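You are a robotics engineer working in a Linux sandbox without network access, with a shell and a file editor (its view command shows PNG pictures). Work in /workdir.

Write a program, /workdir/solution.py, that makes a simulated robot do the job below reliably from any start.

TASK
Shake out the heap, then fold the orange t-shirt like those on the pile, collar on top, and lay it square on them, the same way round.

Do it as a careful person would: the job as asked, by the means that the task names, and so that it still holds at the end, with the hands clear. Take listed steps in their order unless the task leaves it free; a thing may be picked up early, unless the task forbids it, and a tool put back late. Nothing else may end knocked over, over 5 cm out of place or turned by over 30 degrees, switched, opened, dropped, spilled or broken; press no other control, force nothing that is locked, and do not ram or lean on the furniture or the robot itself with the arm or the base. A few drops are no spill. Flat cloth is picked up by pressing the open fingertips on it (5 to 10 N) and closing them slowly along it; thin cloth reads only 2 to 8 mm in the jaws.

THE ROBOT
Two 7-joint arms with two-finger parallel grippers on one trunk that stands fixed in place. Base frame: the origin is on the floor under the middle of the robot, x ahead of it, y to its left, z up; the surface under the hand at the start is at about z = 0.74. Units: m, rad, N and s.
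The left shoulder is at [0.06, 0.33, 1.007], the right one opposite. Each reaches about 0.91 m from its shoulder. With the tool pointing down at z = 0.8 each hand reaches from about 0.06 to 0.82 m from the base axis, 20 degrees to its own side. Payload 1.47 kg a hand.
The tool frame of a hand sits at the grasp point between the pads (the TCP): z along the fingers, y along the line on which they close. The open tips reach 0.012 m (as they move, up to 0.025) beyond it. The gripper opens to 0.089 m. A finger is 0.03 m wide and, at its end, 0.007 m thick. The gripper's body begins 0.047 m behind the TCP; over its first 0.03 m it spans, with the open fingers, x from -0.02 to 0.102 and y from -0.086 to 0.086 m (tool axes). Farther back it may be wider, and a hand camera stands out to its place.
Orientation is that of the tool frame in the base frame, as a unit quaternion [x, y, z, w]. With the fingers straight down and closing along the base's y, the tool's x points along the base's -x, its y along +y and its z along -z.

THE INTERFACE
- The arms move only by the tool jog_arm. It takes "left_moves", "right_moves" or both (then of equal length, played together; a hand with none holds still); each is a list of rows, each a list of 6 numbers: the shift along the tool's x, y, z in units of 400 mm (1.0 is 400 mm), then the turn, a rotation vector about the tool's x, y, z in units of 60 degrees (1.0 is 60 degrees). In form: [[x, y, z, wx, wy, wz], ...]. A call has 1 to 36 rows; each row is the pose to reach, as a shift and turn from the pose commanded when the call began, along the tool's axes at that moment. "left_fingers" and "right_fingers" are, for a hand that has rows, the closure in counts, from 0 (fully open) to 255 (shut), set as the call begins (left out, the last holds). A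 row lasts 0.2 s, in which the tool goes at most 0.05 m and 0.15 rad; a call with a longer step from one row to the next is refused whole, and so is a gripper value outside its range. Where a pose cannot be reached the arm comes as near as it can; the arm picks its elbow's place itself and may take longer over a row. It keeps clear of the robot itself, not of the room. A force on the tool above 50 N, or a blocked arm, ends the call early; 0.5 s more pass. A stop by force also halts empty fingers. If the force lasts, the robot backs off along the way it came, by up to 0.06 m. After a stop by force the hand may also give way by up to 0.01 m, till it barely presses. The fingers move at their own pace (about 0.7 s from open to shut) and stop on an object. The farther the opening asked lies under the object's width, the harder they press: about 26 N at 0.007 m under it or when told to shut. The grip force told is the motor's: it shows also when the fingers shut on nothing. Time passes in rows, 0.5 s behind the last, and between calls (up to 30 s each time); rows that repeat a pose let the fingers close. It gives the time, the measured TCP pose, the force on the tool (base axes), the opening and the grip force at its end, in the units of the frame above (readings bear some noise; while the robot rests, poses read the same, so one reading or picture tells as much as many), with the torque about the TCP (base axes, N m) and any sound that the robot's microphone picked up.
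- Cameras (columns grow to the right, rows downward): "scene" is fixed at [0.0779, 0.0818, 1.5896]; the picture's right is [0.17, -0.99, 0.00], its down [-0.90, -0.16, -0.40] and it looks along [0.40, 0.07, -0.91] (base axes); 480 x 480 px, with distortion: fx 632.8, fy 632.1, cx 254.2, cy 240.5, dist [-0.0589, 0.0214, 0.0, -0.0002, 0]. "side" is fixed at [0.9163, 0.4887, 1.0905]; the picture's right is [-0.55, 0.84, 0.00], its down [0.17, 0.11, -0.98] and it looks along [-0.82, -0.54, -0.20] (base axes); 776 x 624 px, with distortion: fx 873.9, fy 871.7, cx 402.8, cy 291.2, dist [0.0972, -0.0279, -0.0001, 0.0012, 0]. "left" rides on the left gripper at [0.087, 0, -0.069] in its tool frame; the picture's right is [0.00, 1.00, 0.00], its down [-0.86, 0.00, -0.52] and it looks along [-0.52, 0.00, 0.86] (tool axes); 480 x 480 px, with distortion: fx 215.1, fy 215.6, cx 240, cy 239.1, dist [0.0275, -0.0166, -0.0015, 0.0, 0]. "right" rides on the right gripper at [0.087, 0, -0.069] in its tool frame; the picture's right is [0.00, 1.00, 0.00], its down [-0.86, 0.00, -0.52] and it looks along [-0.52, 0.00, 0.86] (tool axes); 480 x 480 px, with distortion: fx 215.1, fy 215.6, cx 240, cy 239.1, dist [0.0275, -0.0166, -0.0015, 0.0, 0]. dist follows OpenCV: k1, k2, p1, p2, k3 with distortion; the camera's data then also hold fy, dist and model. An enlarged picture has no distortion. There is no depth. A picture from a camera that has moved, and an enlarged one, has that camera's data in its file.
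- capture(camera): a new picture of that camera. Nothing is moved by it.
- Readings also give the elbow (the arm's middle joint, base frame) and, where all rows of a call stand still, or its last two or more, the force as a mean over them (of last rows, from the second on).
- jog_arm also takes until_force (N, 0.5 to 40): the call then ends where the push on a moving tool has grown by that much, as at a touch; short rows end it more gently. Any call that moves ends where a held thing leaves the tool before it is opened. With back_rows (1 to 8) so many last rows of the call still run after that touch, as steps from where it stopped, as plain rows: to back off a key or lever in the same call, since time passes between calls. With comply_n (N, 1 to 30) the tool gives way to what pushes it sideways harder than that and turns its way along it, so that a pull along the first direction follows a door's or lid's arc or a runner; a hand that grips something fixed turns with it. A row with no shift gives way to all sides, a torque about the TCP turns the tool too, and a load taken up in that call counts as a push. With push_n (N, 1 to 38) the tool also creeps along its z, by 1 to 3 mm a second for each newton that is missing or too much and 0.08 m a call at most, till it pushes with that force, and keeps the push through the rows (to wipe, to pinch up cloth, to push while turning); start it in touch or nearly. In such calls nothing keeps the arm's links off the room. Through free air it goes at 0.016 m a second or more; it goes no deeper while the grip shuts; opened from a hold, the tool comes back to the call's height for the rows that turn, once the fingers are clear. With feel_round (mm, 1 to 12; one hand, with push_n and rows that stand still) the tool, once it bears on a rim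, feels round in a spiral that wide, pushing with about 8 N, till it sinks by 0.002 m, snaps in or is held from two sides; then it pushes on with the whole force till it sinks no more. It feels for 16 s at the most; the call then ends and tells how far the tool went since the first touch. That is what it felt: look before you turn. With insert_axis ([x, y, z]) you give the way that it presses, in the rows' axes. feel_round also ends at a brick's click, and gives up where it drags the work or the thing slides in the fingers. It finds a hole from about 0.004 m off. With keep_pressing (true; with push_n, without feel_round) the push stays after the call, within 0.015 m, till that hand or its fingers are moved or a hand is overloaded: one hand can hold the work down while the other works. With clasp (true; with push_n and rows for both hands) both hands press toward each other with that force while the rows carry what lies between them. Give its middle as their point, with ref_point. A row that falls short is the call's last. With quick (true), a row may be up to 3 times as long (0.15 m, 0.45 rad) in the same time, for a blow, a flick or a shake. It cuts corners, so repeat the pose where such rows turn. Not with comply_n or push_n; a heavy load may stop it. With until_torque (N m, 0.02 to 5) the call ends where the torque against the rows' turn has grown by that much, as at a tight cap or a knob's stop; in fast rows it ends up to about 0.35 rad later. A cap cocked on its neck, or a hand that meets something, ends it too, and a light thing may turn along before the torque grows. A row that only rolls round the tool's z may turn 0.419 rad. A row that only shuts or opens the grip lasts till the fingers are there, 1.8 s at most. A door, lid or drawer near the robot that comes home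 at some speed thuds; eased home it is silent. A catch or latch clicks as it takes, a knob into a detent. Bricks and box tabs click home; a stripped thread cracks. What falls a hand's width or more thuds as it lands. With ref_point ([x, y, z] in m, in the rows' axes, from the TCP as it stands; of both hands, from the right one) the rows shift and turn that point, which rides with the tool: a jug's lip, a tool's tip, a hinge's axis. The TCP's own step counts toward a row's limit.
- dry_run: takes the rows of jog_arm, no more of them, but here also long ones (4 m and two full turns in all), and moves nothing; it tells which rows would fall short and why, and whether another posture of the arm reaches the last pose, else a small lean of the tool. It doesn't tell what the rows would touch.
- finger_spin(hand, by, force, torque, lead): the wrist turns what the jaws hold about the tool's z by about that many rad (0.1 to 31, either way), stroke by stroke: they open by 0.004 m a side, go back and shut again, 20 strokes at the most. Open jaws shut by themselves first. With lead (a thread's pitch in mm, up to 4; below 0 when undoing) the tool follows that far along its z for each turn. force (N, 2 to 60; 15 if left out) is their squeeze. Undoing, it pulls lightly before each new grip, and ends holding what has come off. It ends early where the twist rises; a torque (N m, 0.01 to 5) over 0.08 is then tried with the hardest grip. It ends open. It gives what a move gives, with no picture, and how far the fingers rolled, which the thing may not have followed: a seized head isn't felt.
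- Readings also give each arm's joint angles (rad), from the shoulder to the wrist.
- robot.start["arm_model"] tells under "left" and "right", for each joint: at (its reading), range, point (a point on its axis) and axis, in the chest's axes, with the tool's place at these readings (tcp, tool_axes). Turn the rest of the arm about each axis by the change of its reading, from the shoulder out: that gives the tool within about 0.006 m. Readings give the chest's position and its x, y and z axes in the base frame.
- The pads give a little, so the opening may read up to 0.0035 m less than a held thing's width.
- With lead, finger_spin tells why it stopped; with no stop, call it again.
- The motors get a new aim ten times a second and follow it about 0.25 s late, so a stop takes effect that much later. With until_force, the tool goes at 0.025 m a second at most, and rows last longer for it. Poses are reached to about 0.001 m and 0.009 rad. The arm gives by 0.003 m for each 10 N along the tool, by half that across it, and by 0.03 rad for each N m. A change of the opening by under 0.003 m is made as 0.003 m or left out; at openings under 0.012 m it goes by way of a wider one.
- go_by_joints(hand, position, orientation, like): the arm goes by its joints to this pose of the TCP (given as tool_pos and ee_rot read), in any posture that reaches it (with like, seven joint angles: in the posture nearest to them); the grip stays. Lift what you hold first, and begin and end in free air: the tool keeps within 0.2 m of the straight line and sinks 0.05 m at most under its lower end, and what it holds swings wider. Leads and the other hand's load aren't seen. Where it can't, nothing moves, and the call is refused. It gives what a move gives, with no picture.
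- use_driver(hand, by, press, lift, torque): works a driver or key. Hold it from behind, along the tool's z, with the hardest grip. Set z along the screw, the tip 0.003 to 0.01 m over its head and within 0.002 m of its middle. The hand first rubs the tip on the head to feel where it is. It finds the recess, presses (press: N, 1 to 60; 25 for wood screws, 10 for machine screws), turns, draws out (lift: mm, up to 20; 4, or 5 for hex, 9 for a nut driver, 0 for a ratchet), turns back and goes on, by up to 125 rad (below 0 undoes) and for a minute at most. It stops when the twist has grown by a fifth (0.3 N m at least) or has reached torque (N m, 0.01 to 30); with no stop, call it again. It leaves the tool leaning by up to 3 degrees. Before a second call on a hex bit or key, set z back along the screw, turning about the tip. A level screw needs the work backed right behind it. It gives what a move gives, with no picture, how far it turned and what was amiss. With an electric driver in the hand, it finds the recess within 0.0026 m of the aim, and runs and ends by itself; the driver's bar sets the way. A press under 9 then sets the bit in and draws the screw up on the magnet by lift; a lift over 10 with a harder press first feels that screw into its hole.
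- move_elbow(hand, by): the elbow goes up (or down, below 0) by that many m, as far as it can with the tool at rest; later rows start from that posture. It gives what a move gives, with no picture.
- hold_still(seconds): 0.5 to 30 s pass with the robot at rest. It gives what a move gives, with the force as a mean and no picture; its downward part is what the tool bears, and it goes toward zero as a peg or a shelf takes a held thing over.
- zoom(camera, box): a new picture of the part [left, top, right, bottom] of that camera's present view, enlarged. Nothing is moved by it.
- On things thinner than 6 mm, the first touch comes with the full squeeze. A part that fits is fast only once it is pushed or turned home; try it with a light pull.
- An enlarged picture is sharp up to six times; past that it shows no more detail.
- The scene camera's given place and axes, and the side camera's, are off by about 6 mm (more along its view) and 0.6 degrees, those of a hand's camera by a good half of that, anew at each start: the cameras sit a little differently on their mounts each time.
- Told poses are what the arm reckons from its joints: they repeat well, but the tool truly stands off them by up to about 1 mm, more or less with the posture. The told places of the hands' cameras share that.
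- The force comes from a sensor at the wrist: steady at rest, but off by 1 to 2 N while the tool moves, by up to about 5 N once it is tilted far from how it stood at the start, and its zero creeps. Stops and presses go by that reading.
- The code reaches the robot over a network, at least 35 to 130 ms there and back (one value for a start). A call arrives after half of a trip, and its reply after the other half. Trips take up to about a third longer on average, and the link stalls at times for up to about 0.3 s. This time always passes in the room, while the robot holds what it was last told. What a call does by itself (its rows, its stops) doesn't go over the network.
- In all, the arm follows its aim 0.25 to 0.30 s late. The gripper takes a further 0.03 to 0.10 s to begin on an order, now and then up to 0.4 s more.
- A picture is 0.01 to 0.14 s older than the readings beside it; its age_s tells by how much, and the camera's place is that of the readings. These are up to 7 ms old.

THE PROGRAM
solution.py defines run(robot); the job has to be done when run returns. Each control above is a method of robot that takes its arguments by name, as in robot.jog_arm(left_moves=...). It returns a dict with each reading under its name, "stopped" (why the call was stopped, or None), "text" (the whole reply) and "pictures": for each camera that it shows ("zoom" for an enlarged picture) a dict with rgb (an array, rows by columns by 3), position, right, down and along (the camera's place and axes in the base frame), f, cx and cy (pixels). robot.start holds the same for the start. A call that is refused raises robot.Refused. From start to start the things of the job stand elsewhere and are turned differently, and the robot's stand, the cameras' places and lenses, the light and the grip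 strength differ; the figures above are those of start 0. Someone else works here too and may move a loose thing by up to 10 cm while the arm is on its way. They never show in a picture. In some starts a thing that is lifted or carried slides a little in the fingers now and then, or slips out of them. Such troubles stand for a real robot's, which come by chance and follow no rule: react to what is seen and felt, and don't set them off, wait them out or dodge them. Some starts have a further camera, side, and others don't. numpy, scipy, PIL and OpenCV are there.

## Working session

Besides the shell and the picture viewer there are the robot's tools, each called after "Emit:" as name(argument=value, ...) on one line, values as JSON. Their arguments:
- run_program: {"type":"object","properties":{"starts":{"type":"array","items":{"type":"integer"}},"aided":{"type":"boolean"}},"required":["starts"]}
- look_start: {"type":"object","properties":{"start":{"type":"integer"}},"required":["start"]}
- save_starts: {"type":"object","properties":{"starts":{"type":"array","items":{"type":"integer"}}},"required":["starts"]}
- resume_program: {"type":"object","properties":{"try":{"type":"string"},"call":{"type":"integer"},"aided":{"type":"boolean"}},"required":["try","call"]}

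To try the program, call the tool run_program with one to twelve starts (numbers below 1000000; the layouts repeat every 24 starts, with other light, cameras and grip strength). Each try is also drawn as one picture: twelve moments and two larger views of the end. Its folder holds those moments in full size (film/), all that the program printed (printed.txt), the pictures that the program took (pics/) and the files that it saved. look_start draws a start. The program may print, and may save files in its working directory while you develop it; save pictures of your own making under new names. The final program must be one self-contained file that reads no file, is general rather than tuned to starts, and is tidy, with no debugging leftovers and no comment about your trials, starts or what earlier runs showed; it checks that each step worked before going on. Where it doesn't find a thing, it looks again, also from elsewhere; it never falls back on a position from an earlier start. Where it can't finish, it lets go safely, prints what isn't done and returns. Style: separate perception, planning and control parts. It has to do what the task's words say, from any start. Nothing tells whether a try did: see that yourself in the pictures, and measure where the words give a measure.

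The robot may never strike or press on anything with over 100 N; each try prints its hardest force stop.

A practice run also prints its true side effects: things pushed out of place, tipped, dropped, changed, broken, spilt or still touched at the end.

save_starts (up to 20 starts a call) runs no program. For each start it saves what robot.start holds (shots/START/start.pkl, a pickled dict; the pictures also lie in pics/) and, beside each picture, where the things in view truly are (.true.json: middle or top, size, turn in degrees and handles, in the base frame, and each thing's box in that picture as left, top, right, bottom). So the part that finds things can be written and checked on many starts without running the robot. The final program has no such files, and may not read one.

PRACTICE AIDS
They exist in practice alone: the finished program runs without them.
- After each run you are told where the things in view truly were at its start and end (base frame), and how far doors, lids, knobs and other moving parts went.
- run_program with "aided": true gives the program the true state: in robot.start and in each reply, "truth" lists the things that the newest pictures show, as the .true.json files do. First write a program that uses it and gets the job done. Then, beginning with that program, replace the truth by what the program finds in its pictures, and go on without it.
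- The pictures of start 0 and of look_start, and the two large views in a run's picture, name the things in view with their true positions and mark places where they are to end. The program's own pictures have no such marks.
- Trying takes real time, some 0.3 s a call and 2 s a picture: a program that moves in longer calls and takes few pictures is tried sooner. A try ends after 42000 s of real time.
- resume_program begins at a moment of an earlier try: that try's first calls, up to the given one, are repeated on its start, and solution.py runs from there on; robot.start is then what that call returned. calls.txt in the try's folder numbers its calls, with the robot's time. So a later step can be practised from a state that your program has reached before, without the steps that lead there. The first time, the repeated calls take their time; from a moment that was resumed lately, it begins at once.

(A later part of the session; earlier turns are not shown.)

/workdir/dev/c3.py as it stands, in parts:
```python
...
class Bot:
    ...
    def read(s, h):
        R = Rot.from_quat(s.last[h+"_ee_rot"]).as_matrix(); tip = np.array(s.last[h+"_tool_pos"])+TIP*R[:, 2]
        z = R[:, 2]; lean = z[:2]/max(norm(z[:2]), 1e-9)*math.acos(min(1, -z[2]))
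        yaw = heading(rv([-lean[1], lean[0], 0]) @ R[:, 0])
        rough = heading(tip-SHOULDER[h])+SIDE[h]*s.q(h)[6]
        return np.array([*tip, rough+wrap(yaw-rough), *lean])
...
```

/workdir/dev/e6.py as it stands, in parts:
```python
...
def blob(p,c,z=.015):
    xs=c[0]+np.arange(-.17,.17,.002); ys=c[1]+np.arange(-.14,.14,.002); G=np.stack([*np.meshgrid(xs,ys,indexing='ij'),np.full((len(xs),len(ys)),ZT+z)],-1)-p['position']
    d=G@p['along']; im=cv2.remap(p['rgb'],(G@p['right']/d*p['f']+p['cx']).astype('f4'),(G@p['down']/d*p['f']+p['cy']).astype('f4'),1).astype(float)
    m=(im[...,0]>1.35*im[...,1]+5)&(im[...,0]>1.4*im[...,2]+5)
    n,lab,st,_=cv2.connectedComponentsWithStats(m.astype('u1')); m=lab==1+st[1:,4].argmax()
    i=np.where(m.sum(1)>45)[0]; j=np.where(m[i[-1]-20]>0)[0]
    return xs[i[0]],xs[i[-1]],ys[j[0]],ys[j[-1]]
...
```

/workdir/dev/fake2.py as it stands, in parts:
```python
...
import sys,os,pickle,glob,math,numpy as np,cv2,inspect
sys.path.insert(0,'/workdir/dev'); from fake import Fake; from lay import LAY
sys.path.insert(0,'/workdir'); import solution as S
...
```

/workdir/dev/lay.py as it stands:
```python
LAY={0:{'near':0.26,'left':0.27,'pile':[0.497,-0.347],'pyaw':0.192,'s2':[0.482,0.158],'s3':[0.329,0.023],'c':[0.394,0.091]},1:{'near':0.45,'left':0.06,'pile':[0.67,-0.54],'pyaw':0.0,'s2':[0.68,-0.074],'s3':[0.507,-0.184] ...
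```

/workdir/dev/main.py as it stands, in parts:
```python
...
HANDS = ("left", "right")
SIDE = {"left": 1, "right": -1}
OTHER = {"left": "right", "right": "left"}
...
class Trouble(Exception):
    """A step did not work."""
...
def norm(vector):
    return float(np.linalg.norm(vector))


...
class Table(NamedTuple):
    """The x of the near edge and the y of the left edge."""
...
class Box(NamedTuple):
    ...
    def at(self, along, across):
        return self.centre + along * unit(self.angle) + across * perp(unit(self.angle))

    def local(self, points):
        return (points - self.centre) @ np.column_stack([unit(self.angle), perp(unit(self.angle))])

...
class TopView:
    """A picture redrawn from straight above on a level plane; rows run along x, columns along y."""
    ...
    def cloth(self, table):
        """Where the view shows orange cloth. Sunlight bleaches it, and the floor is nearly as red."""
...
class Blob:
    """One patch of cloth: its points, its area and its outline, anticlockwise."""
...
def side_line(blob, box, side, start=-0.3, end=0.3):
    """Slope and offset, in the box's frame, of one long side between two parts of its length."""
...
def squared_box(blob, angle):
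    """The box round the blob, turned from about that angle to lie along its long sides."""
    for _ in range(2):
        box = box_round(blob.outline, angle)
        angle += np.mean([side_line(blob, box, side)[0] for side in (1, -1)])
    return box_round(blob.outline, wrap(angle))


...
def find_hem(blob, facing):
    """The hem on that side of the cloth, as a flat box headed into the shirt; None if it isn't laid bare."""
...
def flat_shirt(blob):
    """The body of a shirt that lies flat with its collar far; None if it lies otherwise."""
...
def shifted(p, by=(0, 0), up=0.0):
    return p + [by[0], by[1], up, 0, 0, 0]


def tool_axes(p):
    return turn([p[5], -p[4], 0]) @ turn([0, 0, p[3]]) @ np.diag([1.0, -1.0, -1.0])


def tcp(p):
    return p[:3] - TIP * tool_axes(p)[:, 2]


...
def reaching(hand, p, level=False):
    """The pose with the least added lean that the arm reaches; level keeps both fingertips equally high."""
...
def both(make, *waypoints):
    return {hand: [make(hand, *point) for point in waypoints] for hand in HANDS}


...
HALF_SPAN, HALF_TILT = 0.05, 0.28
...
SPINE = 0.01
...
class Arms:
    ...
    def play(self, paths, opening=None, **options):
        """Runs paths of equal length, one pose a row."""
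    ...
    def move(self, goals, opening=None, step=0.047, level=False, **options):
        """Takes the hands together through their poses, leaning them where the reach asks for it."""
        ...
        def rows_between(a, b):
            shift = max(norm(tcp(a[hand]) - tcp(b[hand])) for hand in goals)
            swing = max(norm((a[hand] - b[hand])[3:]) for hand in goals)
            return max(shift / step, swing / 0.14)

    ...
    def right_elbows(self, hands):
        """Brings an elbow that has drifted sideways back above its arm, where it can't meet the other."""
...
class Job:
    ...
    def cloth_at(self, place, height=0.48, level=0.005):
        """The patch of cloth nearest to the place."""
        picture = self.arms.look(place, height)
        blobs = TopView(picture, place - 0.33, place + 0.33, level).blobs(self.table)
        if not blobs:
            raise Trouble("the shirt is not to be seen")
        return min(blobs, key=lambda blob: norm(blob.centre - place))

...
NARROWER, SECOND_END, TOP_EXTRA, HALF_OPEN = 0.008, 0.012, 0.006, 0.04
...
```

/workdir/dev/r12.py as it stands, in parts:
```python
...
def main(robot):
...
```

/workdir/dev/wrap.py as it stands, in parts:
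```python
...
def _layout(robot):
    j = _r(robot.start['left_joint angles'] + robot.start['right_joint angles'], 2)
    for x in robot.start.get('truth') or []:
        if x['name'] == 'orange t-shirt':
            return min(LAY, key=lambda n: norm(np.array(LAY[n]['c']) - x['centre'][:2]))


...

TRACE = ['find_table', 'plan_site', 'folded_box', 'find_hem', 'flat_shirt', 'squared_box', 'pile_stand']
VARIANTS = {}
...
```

View /workdir/view/m.png

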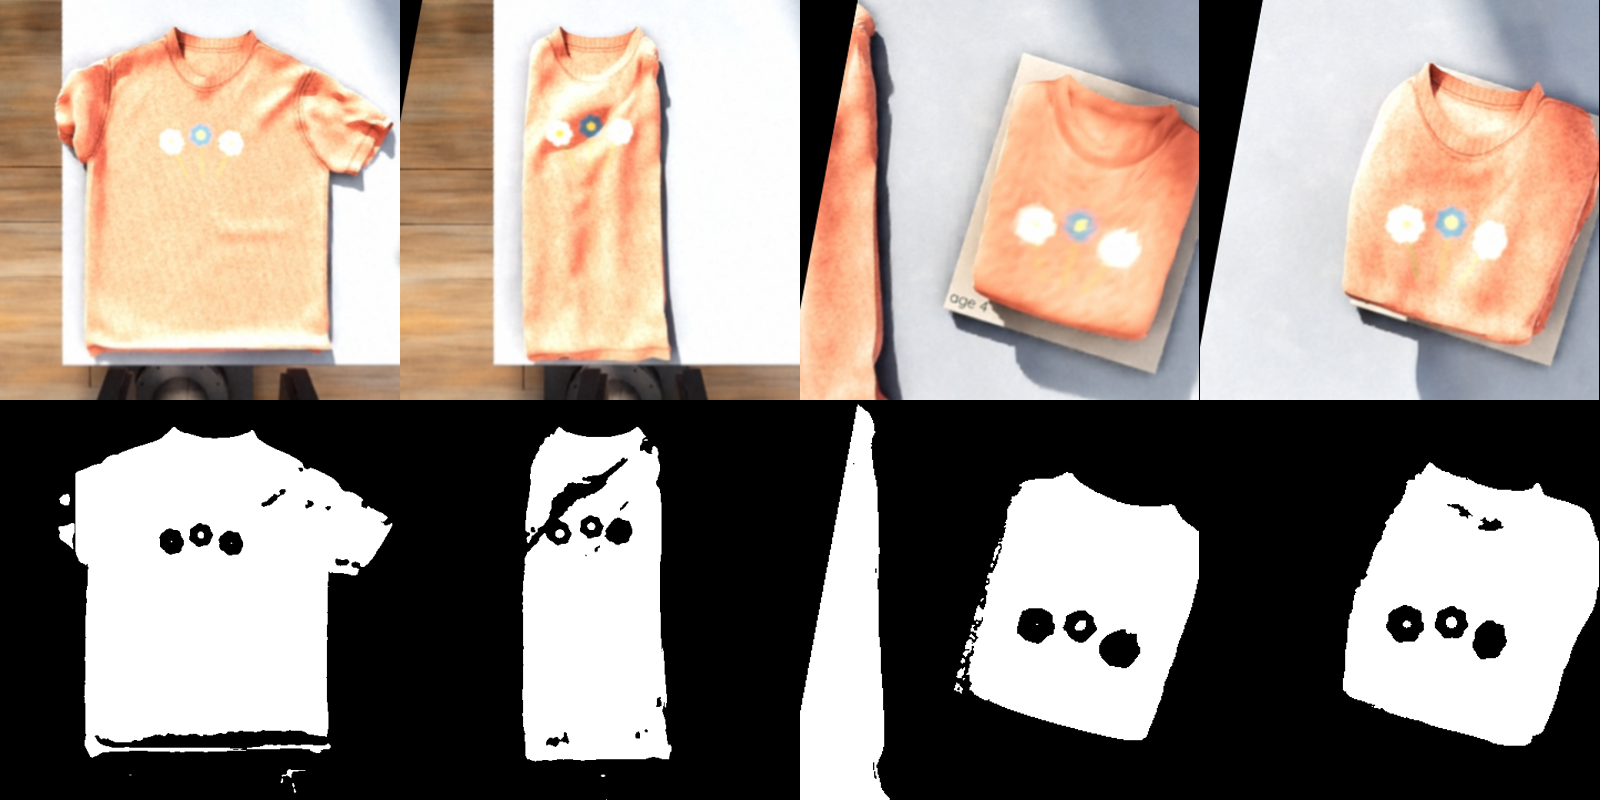

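```bash
cd /workdir && cat > dev/ed.py <<'E'
P='/workdir/dev/main.py'
s=open(P).read()
def rep(a,b,new):
    global s
    i=s.index(a); j=s.index(b,i); s=s[:i]+new+s[j:]
def sub(a,b):
    global s
    assert a in s,a
    s=s.replace(a,b)
def save(): open(P,'w').write(s)
E
python3 - <<'E'
import sys; sys.path.insert(0,'/workdir/dev')
from ed import rep,sub,save
rep("    def cloth(self, table):","class Blob",'''    def cloth(self, table):
        """Where the view shows orange cloth. Sunlight bleaches it, and the floor is nearly as red."""
        r, g, b = self.rgb.transpose(2, 0, 1)
        red = (r - g) / (r + g + b + 10)
        on_table = self.seen & (self.x > table.near + 0.012) & (self.y < table.left - 0.018)
        sure = on_table & (red > 0.1) & (r < 245)
        typical = np.median(red[sure]) if sure.sum() > 100 else 0.25
        bare = on_table & (r > 200) & (r - b < 32)
        tint = max(0.0, np.median((r - b)[bare])) if bare.sum() > 0.05 * on_table.sum() else 0.0
        bleached = r - b > tint + np.interp(r, (200, 240, 250, 253), (65, 45, 32, 9))
        unlike_floor = self.seen & (red > 0.6 * typical) & (r - g > 2.4 * (g - b))
        return np.where(on_table, (red > 0.5 * typical) | (r > 200) & bleached, unlike_floor)

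    def blobs(self, table, least=0.008):
        """The filled patches of cloth of at least that area, largest first."""
        mask = ndimage.binary_opening(self.cloth(table), iterations=2)
        mask = ndimage.binary_closing(mask, iterations=max(1, round(0.004 / self.cell)))
        labels, count = ndimage.label(ndimage.binary_fill_holes(mask))
        sizes = np.bincount(labels.ravel(), minlength=count + 1)[1:] * self.cell ** 2
        return [Blob(self, labels == k + 1) for k in np.argsort(-sizes) if sizes[k] >= least]


''')
rep("def side_line","def squared_box",'''def side_line(blob, box, side, start=-0.3, end=0.3):
    """Slope and offset, in the box's frame, of one long side between two parts of its length."""
    along, across = box.local(blob.outline).T
    stations = np.linspace(start, end, 25) * box.length
    near = abs(along - stations[:, None]) < 0.003
    if not near.any(1).all():
        raise Trouble("the cloth has no straight side")
    edge = side * np.where(near, side * across, -np.inf).max(1)
    weight = np.ones(len(edge))
    for _ in range(4):
        line = np.polyfit(stations, edge, 1, w=weight)
        weight = 1 / np.hypot(1, (edge - np.polyval(line, stations)) / 0.004)
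    return line


''')
rep("def folded_box","    boxes = ",'''def strip_box(blob, angle):
    """The box of a strip, as wide as the strip is in its middle."""
    box = squared_box(blob, angle)
    left, right = (side_line(blob, box, side, -0.2, 0.2)[1] for side in (1, -1))
    return box._replace(centre=box.at(0, (left + right) / 2), width=left - right)


def folded_box(blob):
    """The box of a folded shirt, headed to its collar: the sloping shoulders leave that end emptier."""
''')
rep("    across = body.local(blob.outline)[:, 1]","# ------",'''    along, across = body.local(blob.outline).T
    shoulders = across[abs(along - 0.27 * body.length) < 0.02]
    spread = len(shoulders) and min(shoulders.max(), -shoulders.min()) > 0.44 * body.width
    return body if spread and body.length > 1.25 * body.width else None


''')
sub("half - 0.014 * k","half - 0.018 * k"); sub("half - 0.014","half - 0.02"); sub("0.04, 1, half - 0.02))","0.04, 1, half - 0.03))")
rep("    return both(make, (0.02, 0.06), (0.08, 0.13)","HALF_SPAN, HALF_TILT =",'''    return both(make, (0.02, 0.06), (0.08, 0.13), *TUCK, (end, 0.018))


TUCK = (0.15, 0.155), (0.12, 0.105), (0.07, 0.05), (0.035, 0.032)
''')
sub("HALF_SPAN, HALF_TILT = 0.05, 0.28","HALF_SPAN, HALF_TILT = 0.033, 0.36")
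sub("body.at(body.length / 2 - 0.068, line)","body.at(body.length / 2 - 0.063, line)")
rep("        def rows_between(a, b):","        self.play({hand: [row",'''        def rows_between(a, b):
            shift = max(norm(tcp(a[hand]) - tcp(b[hand])) for hand in goals)
            swing = max(Rotation.from_matrix(tool_axes(a[hand]).T @ tool_axes(b[hand])).magnitude() for hand in goals)
            return max(shift / step, swing / 0.14)

        def split(a, b):
            half = {hand: (a[hand] + b[hand]) / 2 for hand in goals}
            return [b] if rows_between(a, b) < 1.05 else split(a, half) + split(half, b)

        rows = [{hand: self.at[hand] for hand in goals}]
        last = rows[0]
        for k in range(max(map(len, goals.values()))):
            goal = {hand: path[min(k, len(path) - 1)] for hand, path in goals.items()}
            count = max(1, math.ceil(rows_between(last, goal)))
            for part in np.arange(1, count + 1) / count:
                rows += split(rows[-1], {hand: reaching(hand, last[hand] + (goal[hand] - last[hand]) * part, level)
                                         for hand in goals})
            last = goal
''')
sub("missed |= short and (norm(error[:3]) > 0.03 or norm(error[4:]) > 0.3)","missed |= short and (norm(error[:3]) > 0.05 or norm(error[4:]) > 0.4)")
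sub('''                   for hand, goal in goals.items()})
''','''                   for hand, goal in goals.items()})
        self.right_elbows(HANDS)
''')
rep("            away = [] if hand == first","        return self.cloth_at(body.centre",'''            away = shifted(grips[hand], -0.05 * SIDE[OTHER[hand]] * Y, 0.1) if hand == first else \\
                shifted(grips[hand], SIDE[hand] * 0.38 * Y - 0.12 * X, 0.2)
            arms.move({hand: [shifted(p, 0.035 * out, 0.008), shifted(p, 0.035 * out, 0.05), away]})
''')
sub("return squared_box(blob, box.angle)","return strip_box(blob, box.angle)")
sub("NARROWER, SECOND_END, TOP_EXTRA, HALF_OPEN = 0.008, 0.012, 0.006, 0.04","NARROWER, SECOND_END, TOP_EXTRA, HALF_OPEN = 0.012, 0.008, 0.006, 0.04")
sub("(SPINE - end, 0.022)","(HALF_OPEN / 4 - end, 0.022)"); sub("SPINE = 0.01\n\n\n","")
sub("spine = -TOP_EXTRA","spine = -TOP_EXTRA")
save()
E
sed -i "s/'squared_box'/'strip_box'/" dev/wrap.py
cat > dev/t4.py <<'E'
import sys,pickle,glob
sys.path.insert(0,'/workdir/dev')
from main import *; from lay import LAY
for d in sorted(glob.glob('/workdir/runs/01[69]_start*')):
    n=int(d.split('start')[1])%24; L=LAY[n]; T=Table(L['near'],L['left']); o=[]
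    for v in (3,5,6,8,10):
        try: p,t=pickle.load(open(f'{d}/v{v:02d}.pkl','rb'))
        except FileNotFoundError: continue
        s=[x for x in t if x['name']=='orange t-shirt']; P=[x for x in t if x['name'].startswith('folded')]
        pile=v in(3,10); c=np.array((max(P,key=lambda x:x['centre'][2]) if pile else s[0])['centre'][:2])
        b=min(TopView(p,c-.33,c+.33,.045 if pile else .005).blobs(T),key=lambda b:norm(b.centre-c))
        if pile: B=folded_box(b); o.append(('P',np.round((B.centre-c)*1000).astype(int).tolist(),round(B.length,3),round(B.width,3)))
        if v==5: h=find_hem(b,Y); o.append(('H',h and round(h.width,3)))
        if v==6: h=flat_shirt(b); o.append(('F',h and (round(h.length,3),round(h.width,3))))
        if v==8: h=strip_box(b,0.); o.append(('S',round(h.angle,2),round(h.length,3),round(h.width,3)))
    print(d[14:],str(o).replace('np.float64','').replace("'",''))
E
python3 dev/t4.py
```

```text
016_start0 [(P, [1, -2], (0.224), (0.185)), (H, 0.311), (F, (0.424, 0.307)), (S, (0.0), (0.447), (0.185)), (P, [1, -1], (0.223), (0.185))]
016_start11 [(P, [-1, 0], (0.219), (0.18))]
016_start13 [(P, [-3, -1], (0.218), (0.18)), (H, 0.304), (F, (0.427, 0.3)), (S, (0.03), (0.441), (0.182)), (P, [-3, -2], (0.218), (0.18))]
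016_start14 [(P, [-8, 0], (0.212), (0.175))]
016_start16 [(P, [-2, 0], (0.219), (0.181))]
016_start2 [(P, [-2, 6], (0.229), (0.183)), (H, 0.305)]
016_start22 [(P, [0, 0], (0.219), (0.182))]
016_start4 [(P, [-2, 6], (0.22), (0.181)), (H, 0.294), (F, (0.419, 0.302)), (S, (0.04), (0.441), (0.174)), (P, [-1, 7], (0.22), (0.182))]
016_start5 [(P, [6, 0], (0.22), (0.183))]
016_start7 [(P, [0, 2], (0.219), (0.18)), (H, 0.293), (F, (0.406, 0.318)), (S, (-0.0), (0.441), (0.172)), (P, [-1, 1], (0.219), (0.18))]
016_start8 [(P, [0, 1], (0.221), (0.183))]
016_start9 [(P, [-10, 3], (0.217), (0.179)), (H, 0.301), (F, (0.409, 0.315)), (S, (0.07), (0.439), (0.168)), (P, [-10, 3], (0.218), (0.18))]
019_start0 [(P, [1, -2], (0.224), (0.185)), (H, 0.314), (F, (0.419, 0.308)), (S, (0.01), (0.441), (0.182)), (P, [1, -1], (0.223), (0.185))]
019_start11 [(P, [-1, 0], (0.219), (0.181)), (H, 0.309), (F, (0.418, 0.305)), (S, (0.05), (0.44), (0.176)), (P, [-2, 0], (0.219), (0.181))]
019_start13 [(P, [-3, -1], (0.218), (0.18)), (H, 0.303), (F, (0.412, 0.315)), (S, (-0.01), (0.444), (0.184)), (P, [-3, -1], (0.218), (0.18))]
019_start14 [(P, [-8, 0], (0.212), (0.175)), (H, 0.296), (F, (0.41, 0.288)), (S, (-0.07), (0.426), (0.165)), (P, [-8, 0], (0.213), (0.175))]
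019_start16 [(P, [-2, 0], (0.219), (0.181)), (H, 0.307), (F, (0.419, 0.315))]
019_start2 [(P, [-3, 7], (0.231), (0.183)), (H, 0.3), (F, (0.42, 0.313)), (S, (0.0), (0.434), (0.177)), (P, [2, 2], (0.226), (0.183))]
019_start22 [(P, [0, 0], (0.218), (0.181)), (H, 0.305), (F, (0.412, 0.294))]
019_start4 [(P, [-2, 6], (0.22), (0.181))]
019_start5 [(P, [6, 0], (0.22), (0.183)), (H, 0.31)]
019_start7 [(P, [-1, 2], (0.218), (0.18)), (H, 0.301), (F, (0.413, 0.296)), (S, (0.08), (0.444), (0.17)), (P, [-1, 2], (0.218), (0.18))]
019_start8 [(P, [0, 2], (0.222), (0.183)), (H, 0.31), (F, (0.418, 0.307)), (S, (-0.01), (0.44), (0.177)), (P, [0, 1], (0.221), (0.183))]
019_start9 [(P, [-10, 3], (0.217), (0.179)), (H, 0.301), (F, (0.41, 0.319)), (S, (-0.02), (0.437), (0.171)), (P, [-10, 3], (0.217), (0.179))]
```

```bash
cd /workdir && wc -l dev/main.py && sed -n 1,420p dev/main.py
```

```text
790 dev/main.py
"""Shake out a crumpled t-shirt, fold it like those on the pile and lay it on them.

The shirt is shaken out by its cuffs and then by its hem, and laid flat, face up, collar far.
Each side is folded under. The strip is picked up across its middle and laid down doubled on
the pile. That takes both hands, so the pile's board is slid within their reach and back again.

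A pose is [x, y, z, yaw, lean x, lean y]: the fingertips, the heading of the hand's camera side,
and the angle by which the fingers swing from straight down towards x and y.
"""
import itertools
import math
from typing import NamedTuple

import cv2
import numpy as np
from scipy import ndimage
from scipy.spatial.transform import Rotation

HANDS = ("left", "right")
SIDE = {"left": 1, "right": -1}
OTHER = {"left": "right", "right": "left"}
SHOULDER = {hand: np.array([0.06, 0.33 * SIDE[hand], 1.007]) for hand in HANDS}
X, Y = np.eye(2)
TABLE_Z = 0.74
TIP = 0.024             # the shut fingertips beyond the TCP
OPEN = 0.089
BOARD_RIM = 0.018       # the board round the shirts of the pile


class Trouble(Exception):
    """A step did not work."""


class Slipped(Trouble):
    """A hand does not hold the cloth that it should."""


# ---------------------------------------------------------------- geometry

def unit(angle):
    return np.array([math.cos(angle), math.sin(angle)])


def perp(vector):
    return np.array([-vector[1], vector[0]])


def heading(vector):
    return math.atan2(vector[1], vector[0])


def wrap(angle):
    return (angle + math.pi) % (2 * math.pi) - math.pi


def norm(vector):
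    return float(np.linalg.norm(vector))


def turn(vector):
    return Rotation.from_rotvec(vector).as_matrix()


class Table(NamedTuple):
    """The x of the near edge and the y of the left edge."""
    near: float
    left: float


class Box(NamedTuple):
    """A level rectangle: its middle, the heading of its length, and its size."""
    centre: np.ndarray
    angle: float
    length: float = 0.0
    width: float = 0.0

    def at(self, along, across):
        return self.centre + along * unit(self.angle) + across * perp(unit(self.angle))

    def local(self, points):
        return (points - self.centre) @ np.column_stack([unit(self.angle), perp(unit(self.angle))])

    def corners(self, rim=0.0):
        return np.array([self.at(a * (self.length / 2 + rim), b * (self.width / 2 + rim))
                         for a in (1, -1) for b in (1, -1)])


def box_round(points, angle):
    frame = Box(np.zeros(2), angle)
    local = frame.local(points)
    low, high = local.min(0), local.max(0)
    return Box(frame.at(*(low + high) / 2), angle, *(high - low))


# ---------------------------------------------------------------- perception

class TopView:
    """A picture redrawn from straight above on a level plane; rows run along x, columns along y."""

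    def __init__(self, picture, low, high, height, cell=0.001):
        self.low, self.cell = np.array(low, float), cell
        self.x, self.y = np.meshgrid(*(np.arange(a, b, cell) for a, b in zip(low, high)), indexing="ij")
        rays = np.dstack([self.x, self.y, np.full(self.x.shape, TABLE_Z + height)]) - picture["position"]
        depth = np.maximum(rays @ picture["along"], 1e-3)
        col = (rays @ picture["right"] / depth * picture["f"] + picture["cx"]).astype("f4")
        row = (rays @ picture["down"] / depth * picture["f"] + picture["cy"]).astype("f4")
        rows, cols = picture["rgb"].shape[:2]
        self.seen = (col > 0) & (col < cols - 1) & (row > 0) & (row < rows - 1)
        smooth = cv2.GaussianBlur(picture["rgb"].astype("f4"), (0, 0), 0.8)
        self.rgb = cv2.remap(smooth, col, row, cv2.INTER_LINEAR)

    def cloth(self, table):
        """Where the view shows orange cloth. Sunlight bleaches it, and the floor is nearly as red."""
        r, g, b = self.rgb.transpose(2, 0, 1)
        red = (r - g) / (r + g + b + 10)
        on_table = self.seen & (self.x > table.near + 0.012) & (self.y < table.left - 0.018)
        sure = on_table & (red > 0.1) & (r < 245)
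        typical = np.median(red[sure]) if sure.sum() > 100 else 0.25
        bare = on_table & (r > 200) & (r - b < 32)
        tint = max(0.0, np.median((r - b)[bare])) if bare.sum() > 0.05 * on_table.sum() else 0.0
        bleached = r - b > tint + np.interp(r, (200, 240, 250, 253), (65, 45, 32, 9))
        unlike_floor = self.seen & (red > 0.6 * typical) & (r - g > 2.4 * (g - b))
        return np.where(on_table, (red > 0.5 * typical) | (r > 200) & bleached, unlike_floor)

    def blobs(self, table, least=0.008):
        """The filled patches of cloth of at least that area, largest first."""
        mask = ndimage.binary_opening(self.cloth(table), iterations=2)
        mask = ndimage.binary_closing(mask, iterations=max(1, round(0.004 / self.cell)))
        labels, count = ndimage.label(ndimage.binary_fill_holes(mask))
        sizes = np.bincount(labels.ravel(), minlength=count + 1)[1:] * self.cell ** 2
        return [Blob(self, labels == k + 1) for k in np.argsort(-sizes) if sizes[k] >= least]


class Blob:
    """One patch of cloth: its points, its area and its outline, anticlockwise."""

    def __init__(self, view, mask):
        self.points = np.column_stack([view.x[mask], view.y[mask]])
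        self.centre = self.points.mean(0)
        self.area = len(self.points) * view.cell ** 2
        contours = cv2.findContours(mask.astype("u1"), cv2.RETR_EXTERNAL, cv2.CHAIN_APPROX_NONE)[0]
        self.outline = view.low + max(contours, key=len)[:, 0, ::-1] * view.cell

    def farthest(self, direction):
        return self.outline[(self.outline @ direction).argmax()]


def overview(pictures):
    """One wide top view, each half from the hand camera on that side."""
    left, view = (TopView(pictures[hand], (0.12, -1.0), (0.95, 0.75), 0.0, 0.003) for hand in HANDS)
    use = left.seen & ((view.y > 0.1) | ~view.seen)
    view.rgb[use] = left.rgb[use]
    view.seen |= use
    return view


def find_table(view):
    """The near left corner that best parts the grey top from the brown floor."""
    r, g, b = view.rgb.transpose(2, 0, 1)
    total = r + g + b + 10
    grey = ((g - b) / total < 0.018) & (total > 0.35 * np.median(total[view.seen]))
    not_cloth = r - g < 2.2 * (g - b) + 20
    score = np.where(grey, 1.0, -1.0) * (view.seen & not_cloth)
    inside = score[::-1].cumsum(0)[::-1].cumsum(1)
    corner = np.unravel_index(inside.argmax(), inside.shape)
    return Table(view.x[corner], view.y[corner])


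def side_line(blob, box, side, start=-0.3, end=0.3):
    """Slope and offset, in the box's frame, of one long side between two parts of its length."""
    along, across = box.local(blob.outline).T
    stations = np.linspace(start, end, 25) * box.length
    near = abs(along - stations[:, None]) < 0.003
    if not near.any(1).all():
        raise Trouble("the cloth has no straight side")
    edge = side * np.where(near, side * across, -np.inf).max(1)
    weight = np.ones(len(edge))
    for _ in range(4):
        line = np.polyfit(stations, edge, 1, w=weight)
        weight = 1 / np.hypot(1, (edge - np.polyval(line, stations)) / 0.004)
    return line


def squared_box(blob, angle):
    """The box round the blob, turned from about that angle to lie along its long sides."""
    for _ in range(2):
        box = box_round(blob.outline, angle)
        angle += np.mean([side_line(blob, box, side)[0] for side in (1, -1)])
    return box_round(blob.outline, wrap(angle))


def strip_box(blob, angle):
    """The box of a strip, as wide as the strip is in its middle."""
    box = squared_box(blob, angle)
    left, right = (side_line(blob, box, side, -0.2, 0.2)[1] for side in (1, -1))
    return box._replace(centre=box.at(0, (left + right) / 2), width=left - right)


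def folded_box(blob):
    """The box of a folded shirt, headed to its collar: the sloping shoulders leave that end emptier."""
    boxes = [box_round(blob.outline, angle) for angle in np.arange(0, math.pi, 0.02)]
    tightest = min((box for box in boxes if box.length >= box.width), key=lambda box: box.length * box.width)
    box = squared_box(blob, tightest.angle)
    along = box.local(blob.points)[:, 0] / box.length
    return box._replace(angle=wrap(box.angle + math.pi)) if (along > 0.43).sum() > (along < -0.43).sum() else box


def squareness(blob):
    size = cv2.minAreaRect(blob.outline.astype("f4"))[1]
    return blob.area / (size[0] * size[1])


def loose_ends(blob):
    """The two corners of a heap that lie farthest apart, each with the heading of one of its edges."""
    hull = cv2.convexHull(blob.outline.astype("f4"))[:, 0].astype(float)
    apart = np.linalg.norm(hull[:, None] - hull, axis=2)
    ends = []
    for corner in hull[list(np.unravel_index(apart.argmax(), apart.shape))]:
        start = np.linalg.norm(blob.outline - corner, axis=1).argmin()
        edge = np.roll(blob.outline, -start - 1, axis=0)[::-1][4:35]
        ends.append((corner, heading(edge[15:].mean(0) - edge[:15].mean(0))))
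    return ends


def find_hem(blob, facing):
    """The hem on that side of the cloth, as a flat box headed into the shirt; None if it isn't laid bare."""
    for _ in range(2):
        first, second = (blob.farthest(facing + side * perp(facing)) for side in (1, -1))
        facing = perp(second - first) / max(norm(second - first), 1e-6)
    hem = Box((first + second) / 2, heading(-facing), 0.0, norm(second - first))
    along, across = hem.local(blob.outline).T
    edge = (abs(across) < hem.width / 2 - 0.03) & (along < 0.08)
    sides = (along > 0.04) & (along < 0.08)
    straight = edge.any() and abs(along[edge]).max() < 0.03
    square = sides.any() and abs(abs(across[sides]) - hem.width / 2).max() < 0.05
    return hem if hem.width > 0.2 and straight and square else None


def collar_point(blob, angle):
    """Midway between the collar's two tips, which end the cloth in about that direction."""
    pairs = [[blob.farthest(unit(angle + tilt + side)) for side in (0.12, -0.12)] for tilt in np.arange(-0.2, 0.21, 0.05)]
    pairs = [pair for pair in pairs if 0.07 < norm(pair[0] - pair[1]) < 0.13] or pairs
    return max((np.mean(pair, axis=0) for pair in pairs), key=lambda middle: middle @ unit(angle))


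def flat_shirt(blob):
    """The body of a shirt that lies flat with its collar far; None if it lies otherwise."""
    hem = find_hem(blob, -X)
    if hem is None:
        return None
    collar = collar_point(blob, hem.angle)
    body = Box((hem.centre + collar) / 2, heading(collar - hem.centre), norm(collar - hem.centre), hem.width)
    along, across = body.local(blob.outline).T
    shoulders = across[abs(along - 0.27 * body.length) < 0.02]
    spread = len(shoulders) and min(shoulders.max(), -shoulders.min()) > 0.44 * body.width
    return body if spread and body.length > 1.25 * body.width else None


# ---------------------------------------------------------------- planning: the arms

def pose(xy, height, yaw, lean=(0, 0)):
    return np.array([xy[0], xy[1], TABLE_Z + height, yaw, lean[0], lean[1]], float)


def shifted(p, by=(0, 0), up=0.0):
    return p + [by[0], by[1], up, 0, 0, 0]


def tool_axes(p):
    return turn([p[5], -p[4], 0]) @ turn([0, 0, p[3]]) @ np.diag([1.0, -1.0, -1.0])


def tcp(p):
    return p[:3] - TIP * tool_axes(p)[:, 2]


def wrist(hand, p):
    """The wrist's centre, from the shoulder."""
    fingers = tool_axes(p)[:, 2]
    flange = p[:3] - (0.247 + TIP) * fingers - SHOULDER[hand]
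    outward = flange - (flange @ fingers) * fingers
    return flange - 0.076 * outward / max(norm(outward), 1e-6)


def in_reach(hand, p):
    return norm(wrist(hand, p)) <= 0.632


def span(hand, xy):
    return norm(xy - SHOULDER[hand][:2])


def reaching(hand, p, level=False):
    """The pose with the least added lean that the arm reaches; level keeps both fingertips equally high."""
    limit = 0.622 if level else 0.63
    if norm(wrist(hand, p)) <= limit:
        return p
    out = p[:2] - SHOULDER[hand][:2]
    way = unit(p[3]) * np.sign(unit(p[3]) @ out) if level else out / norm(out)
    leans = np.arange(0, 0.91 if p[2] < TABLE_Z + 0.12 else 1.31, 0.1)
    spans = np.minimum.accumulate([norm(wrist(hand, p + [0, 0, 0, 0, *way * k])) for k in leans])
    lean = np.interp(-limit, -spans, leans) if spans[-1] < limit else leans[spans.argmin()]
    return p + [0, 0, 0, 0, *way * lean]


def upright_posture(hand, p):
    """Joint angles near those that reach the pose with the elbow straight above the arm."""
    upper, fore = 0.2977, 0.3512
    w = wrist(hand, p)
    far = min(norm(w), upper + fore - 1e-4)
    bend = math.pi - math.acos((upper ** 2 + fore ** 2 - far ** 2) / (2 * upper * fore))
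    rise = math.asin(w[2] / norm(w)) + math.acos((upper ** 2 + far ** 2 - fore ** 2) / (2 * upper * far))
    return [-SIDE[hand] * heading(w), 1.394 - rise, 0, bend + 0.4, 0, 1.2, SIDE[hand] * (p[3] - heading(w))]


def touch_pose(xy, yaw, hand):
    return reaching(hand, pose(xy, 0, yaw), level=True)


def view_pose(xy, height):
    """Puts the hand's camera about that high above the place."""
    return pose(xy - X * (0.03 + 0.145 * height), height - 0.09, 0, 0.28 * X)


def parked(hand, xy):
    """Out of the other hand's way while that is over the place."""
    return pose([max(0.42, xy[0] - 0.15), xy[1] + SIDE[hand] * 0.42], 0.3, 0, 0.1 * X)


def both(make, *waypoints):
    return {hand: [make(hand, *point) for point in waypoints] for hand in HANDS}


# ---------------------------------------------------------------- planning: the shirt

class Site(NamedTuple):
    """Where on the free part of the table the shirt is worked."""
    sideways: np.ndarray    # the hem's middle after the first shake
    flat: np.ndarray        # the hem's middle after the second
    strip: float            # the y of the middle line once the sides are folded


def plan_site(table, pile):
    board = pile.corners(BOARD_RIM)[:, 1].max()
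    sideways = [max(table.near + 0.215, 0.54), min(max(-0.02, board + 0.33), table.left - 0.055)]
    flat = [max(table.near + 0.035, 0.30), min(max(0.0, board + 0.25), table.left - 0.185)]
    return Site(np.array(sideways), np.array(flat), min(table.left - 0.11, max(board + 0.14, 0.0)))


def end_grips(ends):
    """Pinches along the edges at a heap's two ends. The right hand's camera faces the robot."""
    ends = sorted(ends, key=lambda end: -end[0] @ (X + Y))
    grips = {}
    for hand, (corner, edge), facing in zip(HANDS, ends, (-0.5, 2.6)):
        place = corner + 0.022 * unit(edge) - END_INSET[hand] * perp(unit(edge))
        yaw = facing + wrap(2 * (edge + math.pi / 2 - facing)) / 2
        grips[hand] = touch_pose(place, yaw, hand)
    return grips


END_INSET = {"left": 0.018, "right": 0.005}


def hung_by_ends(hand, middle, height, turned, half):
    """The hands side by side at turned 0; at 1 the right is far, and the left near and rolled aside."""
    place = middle + SIDE[hand] * half * unit(math.pi / 2 * (1 + turned))
    lean = 0.3 * X * (1 - turned) - (hand == "left") * 0.5 * Y * turned
    return pose(place, height, 0.2 if hand == "left" else 2.5 - 0.4 * turned, lean)


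def sideways_lay(site, middle, half):
    """Turns the hanging shirt by a quarter and lays it to the right, which leaves its hem bare on the left."""
    start = site.sideways + 0.03 * Y
    turning = [(middle + (start - middle) * k, 0.40 - 0.05 * k, k, half - 0.018 * k) for k in np.linspace(0.2, 1, 5)]
    return both(hung_by_ends, *turning, (start, 0.33, 1, half - 0.02), (start - 0.23 * Y, 0.10, 1, half - 0.02),
                (start - 0.26 * Y, 0.04, 1, half - 0.03))


def hem_grips(hem):
    """Pinches at the hem's corners. A hand that reaches far turns so that it can lean."""
    grips = {}
    for hand in HANDS:
        place = hem.at(0.026, SIDE[hand] * (hem.width / 2 - 0.022))
        yaw = hem.angle + math.pi / 2
        if span(hand, place) > 0.72:
            yaw += np.clip(heading(place - SHOULDER[hand][:2]) - yaw, -0.5, 0.5)
        grips[hand] = touch_pose(place, yaw, hand)
    return grips


def hung_by_hem(hem, grips):
    """Makes the poses of the hands on the hem as it turns from how it lay (0) to square (1)."""
    def make(hand, middle, height, turned, half):
        angle = hem.angle * (1 - turned)
        aside = (hand == "right") * 0.5 * Y * abs(math.sin(angle))
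        lean = 0.5 * X * turned * (height > 0.2) + aside
        return pose(middle + SIDE[hand] * half * perp(unit(angle)), height, grips[hand][3] + angle - hem.angle, lean)
    return make


def flat_lay(site, make, half):
    """Lays the shirt towards the robot. It pleats unless the hands travel its whole length."""
    end, y = site.flat
    aside = max(abs(y + SIDE[hand] * half - SHOULDER[hand][1]) for hand in HANDS)
    start = min(end + 0.46, SHOULDER["left"][0] + math.sqrt(0.85 ** 2 - aside ** 2))
    path = ((start, 0.47), (start, 0.43), (end + 0.6 * (start - end), 0.27), (end + 0.04, 0.05), (end, 0.012))
    return both(make, *((np.array([x, y]), height, 1, half) for x, height in path))


def line_grips(near, far):
    """Pinches at the two ends of a fold line, and the hand that takes the near one."""
    def shared(first):
        return {first: touch_pose(near, heading(far - near), first),
                OTHER[first]: touch_pose(far, heading(far - near), OTHER[first])}
    first = "left" if far[1] > 0 else "right"
    grips = shared(first)
    if norm(grips[OTHER[first]][4:]) > 0.5 or not all(in_reach(hand, grips[hand]) for hand in HANDS):
        first = OTHER[first]
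    return shared(first), first
```

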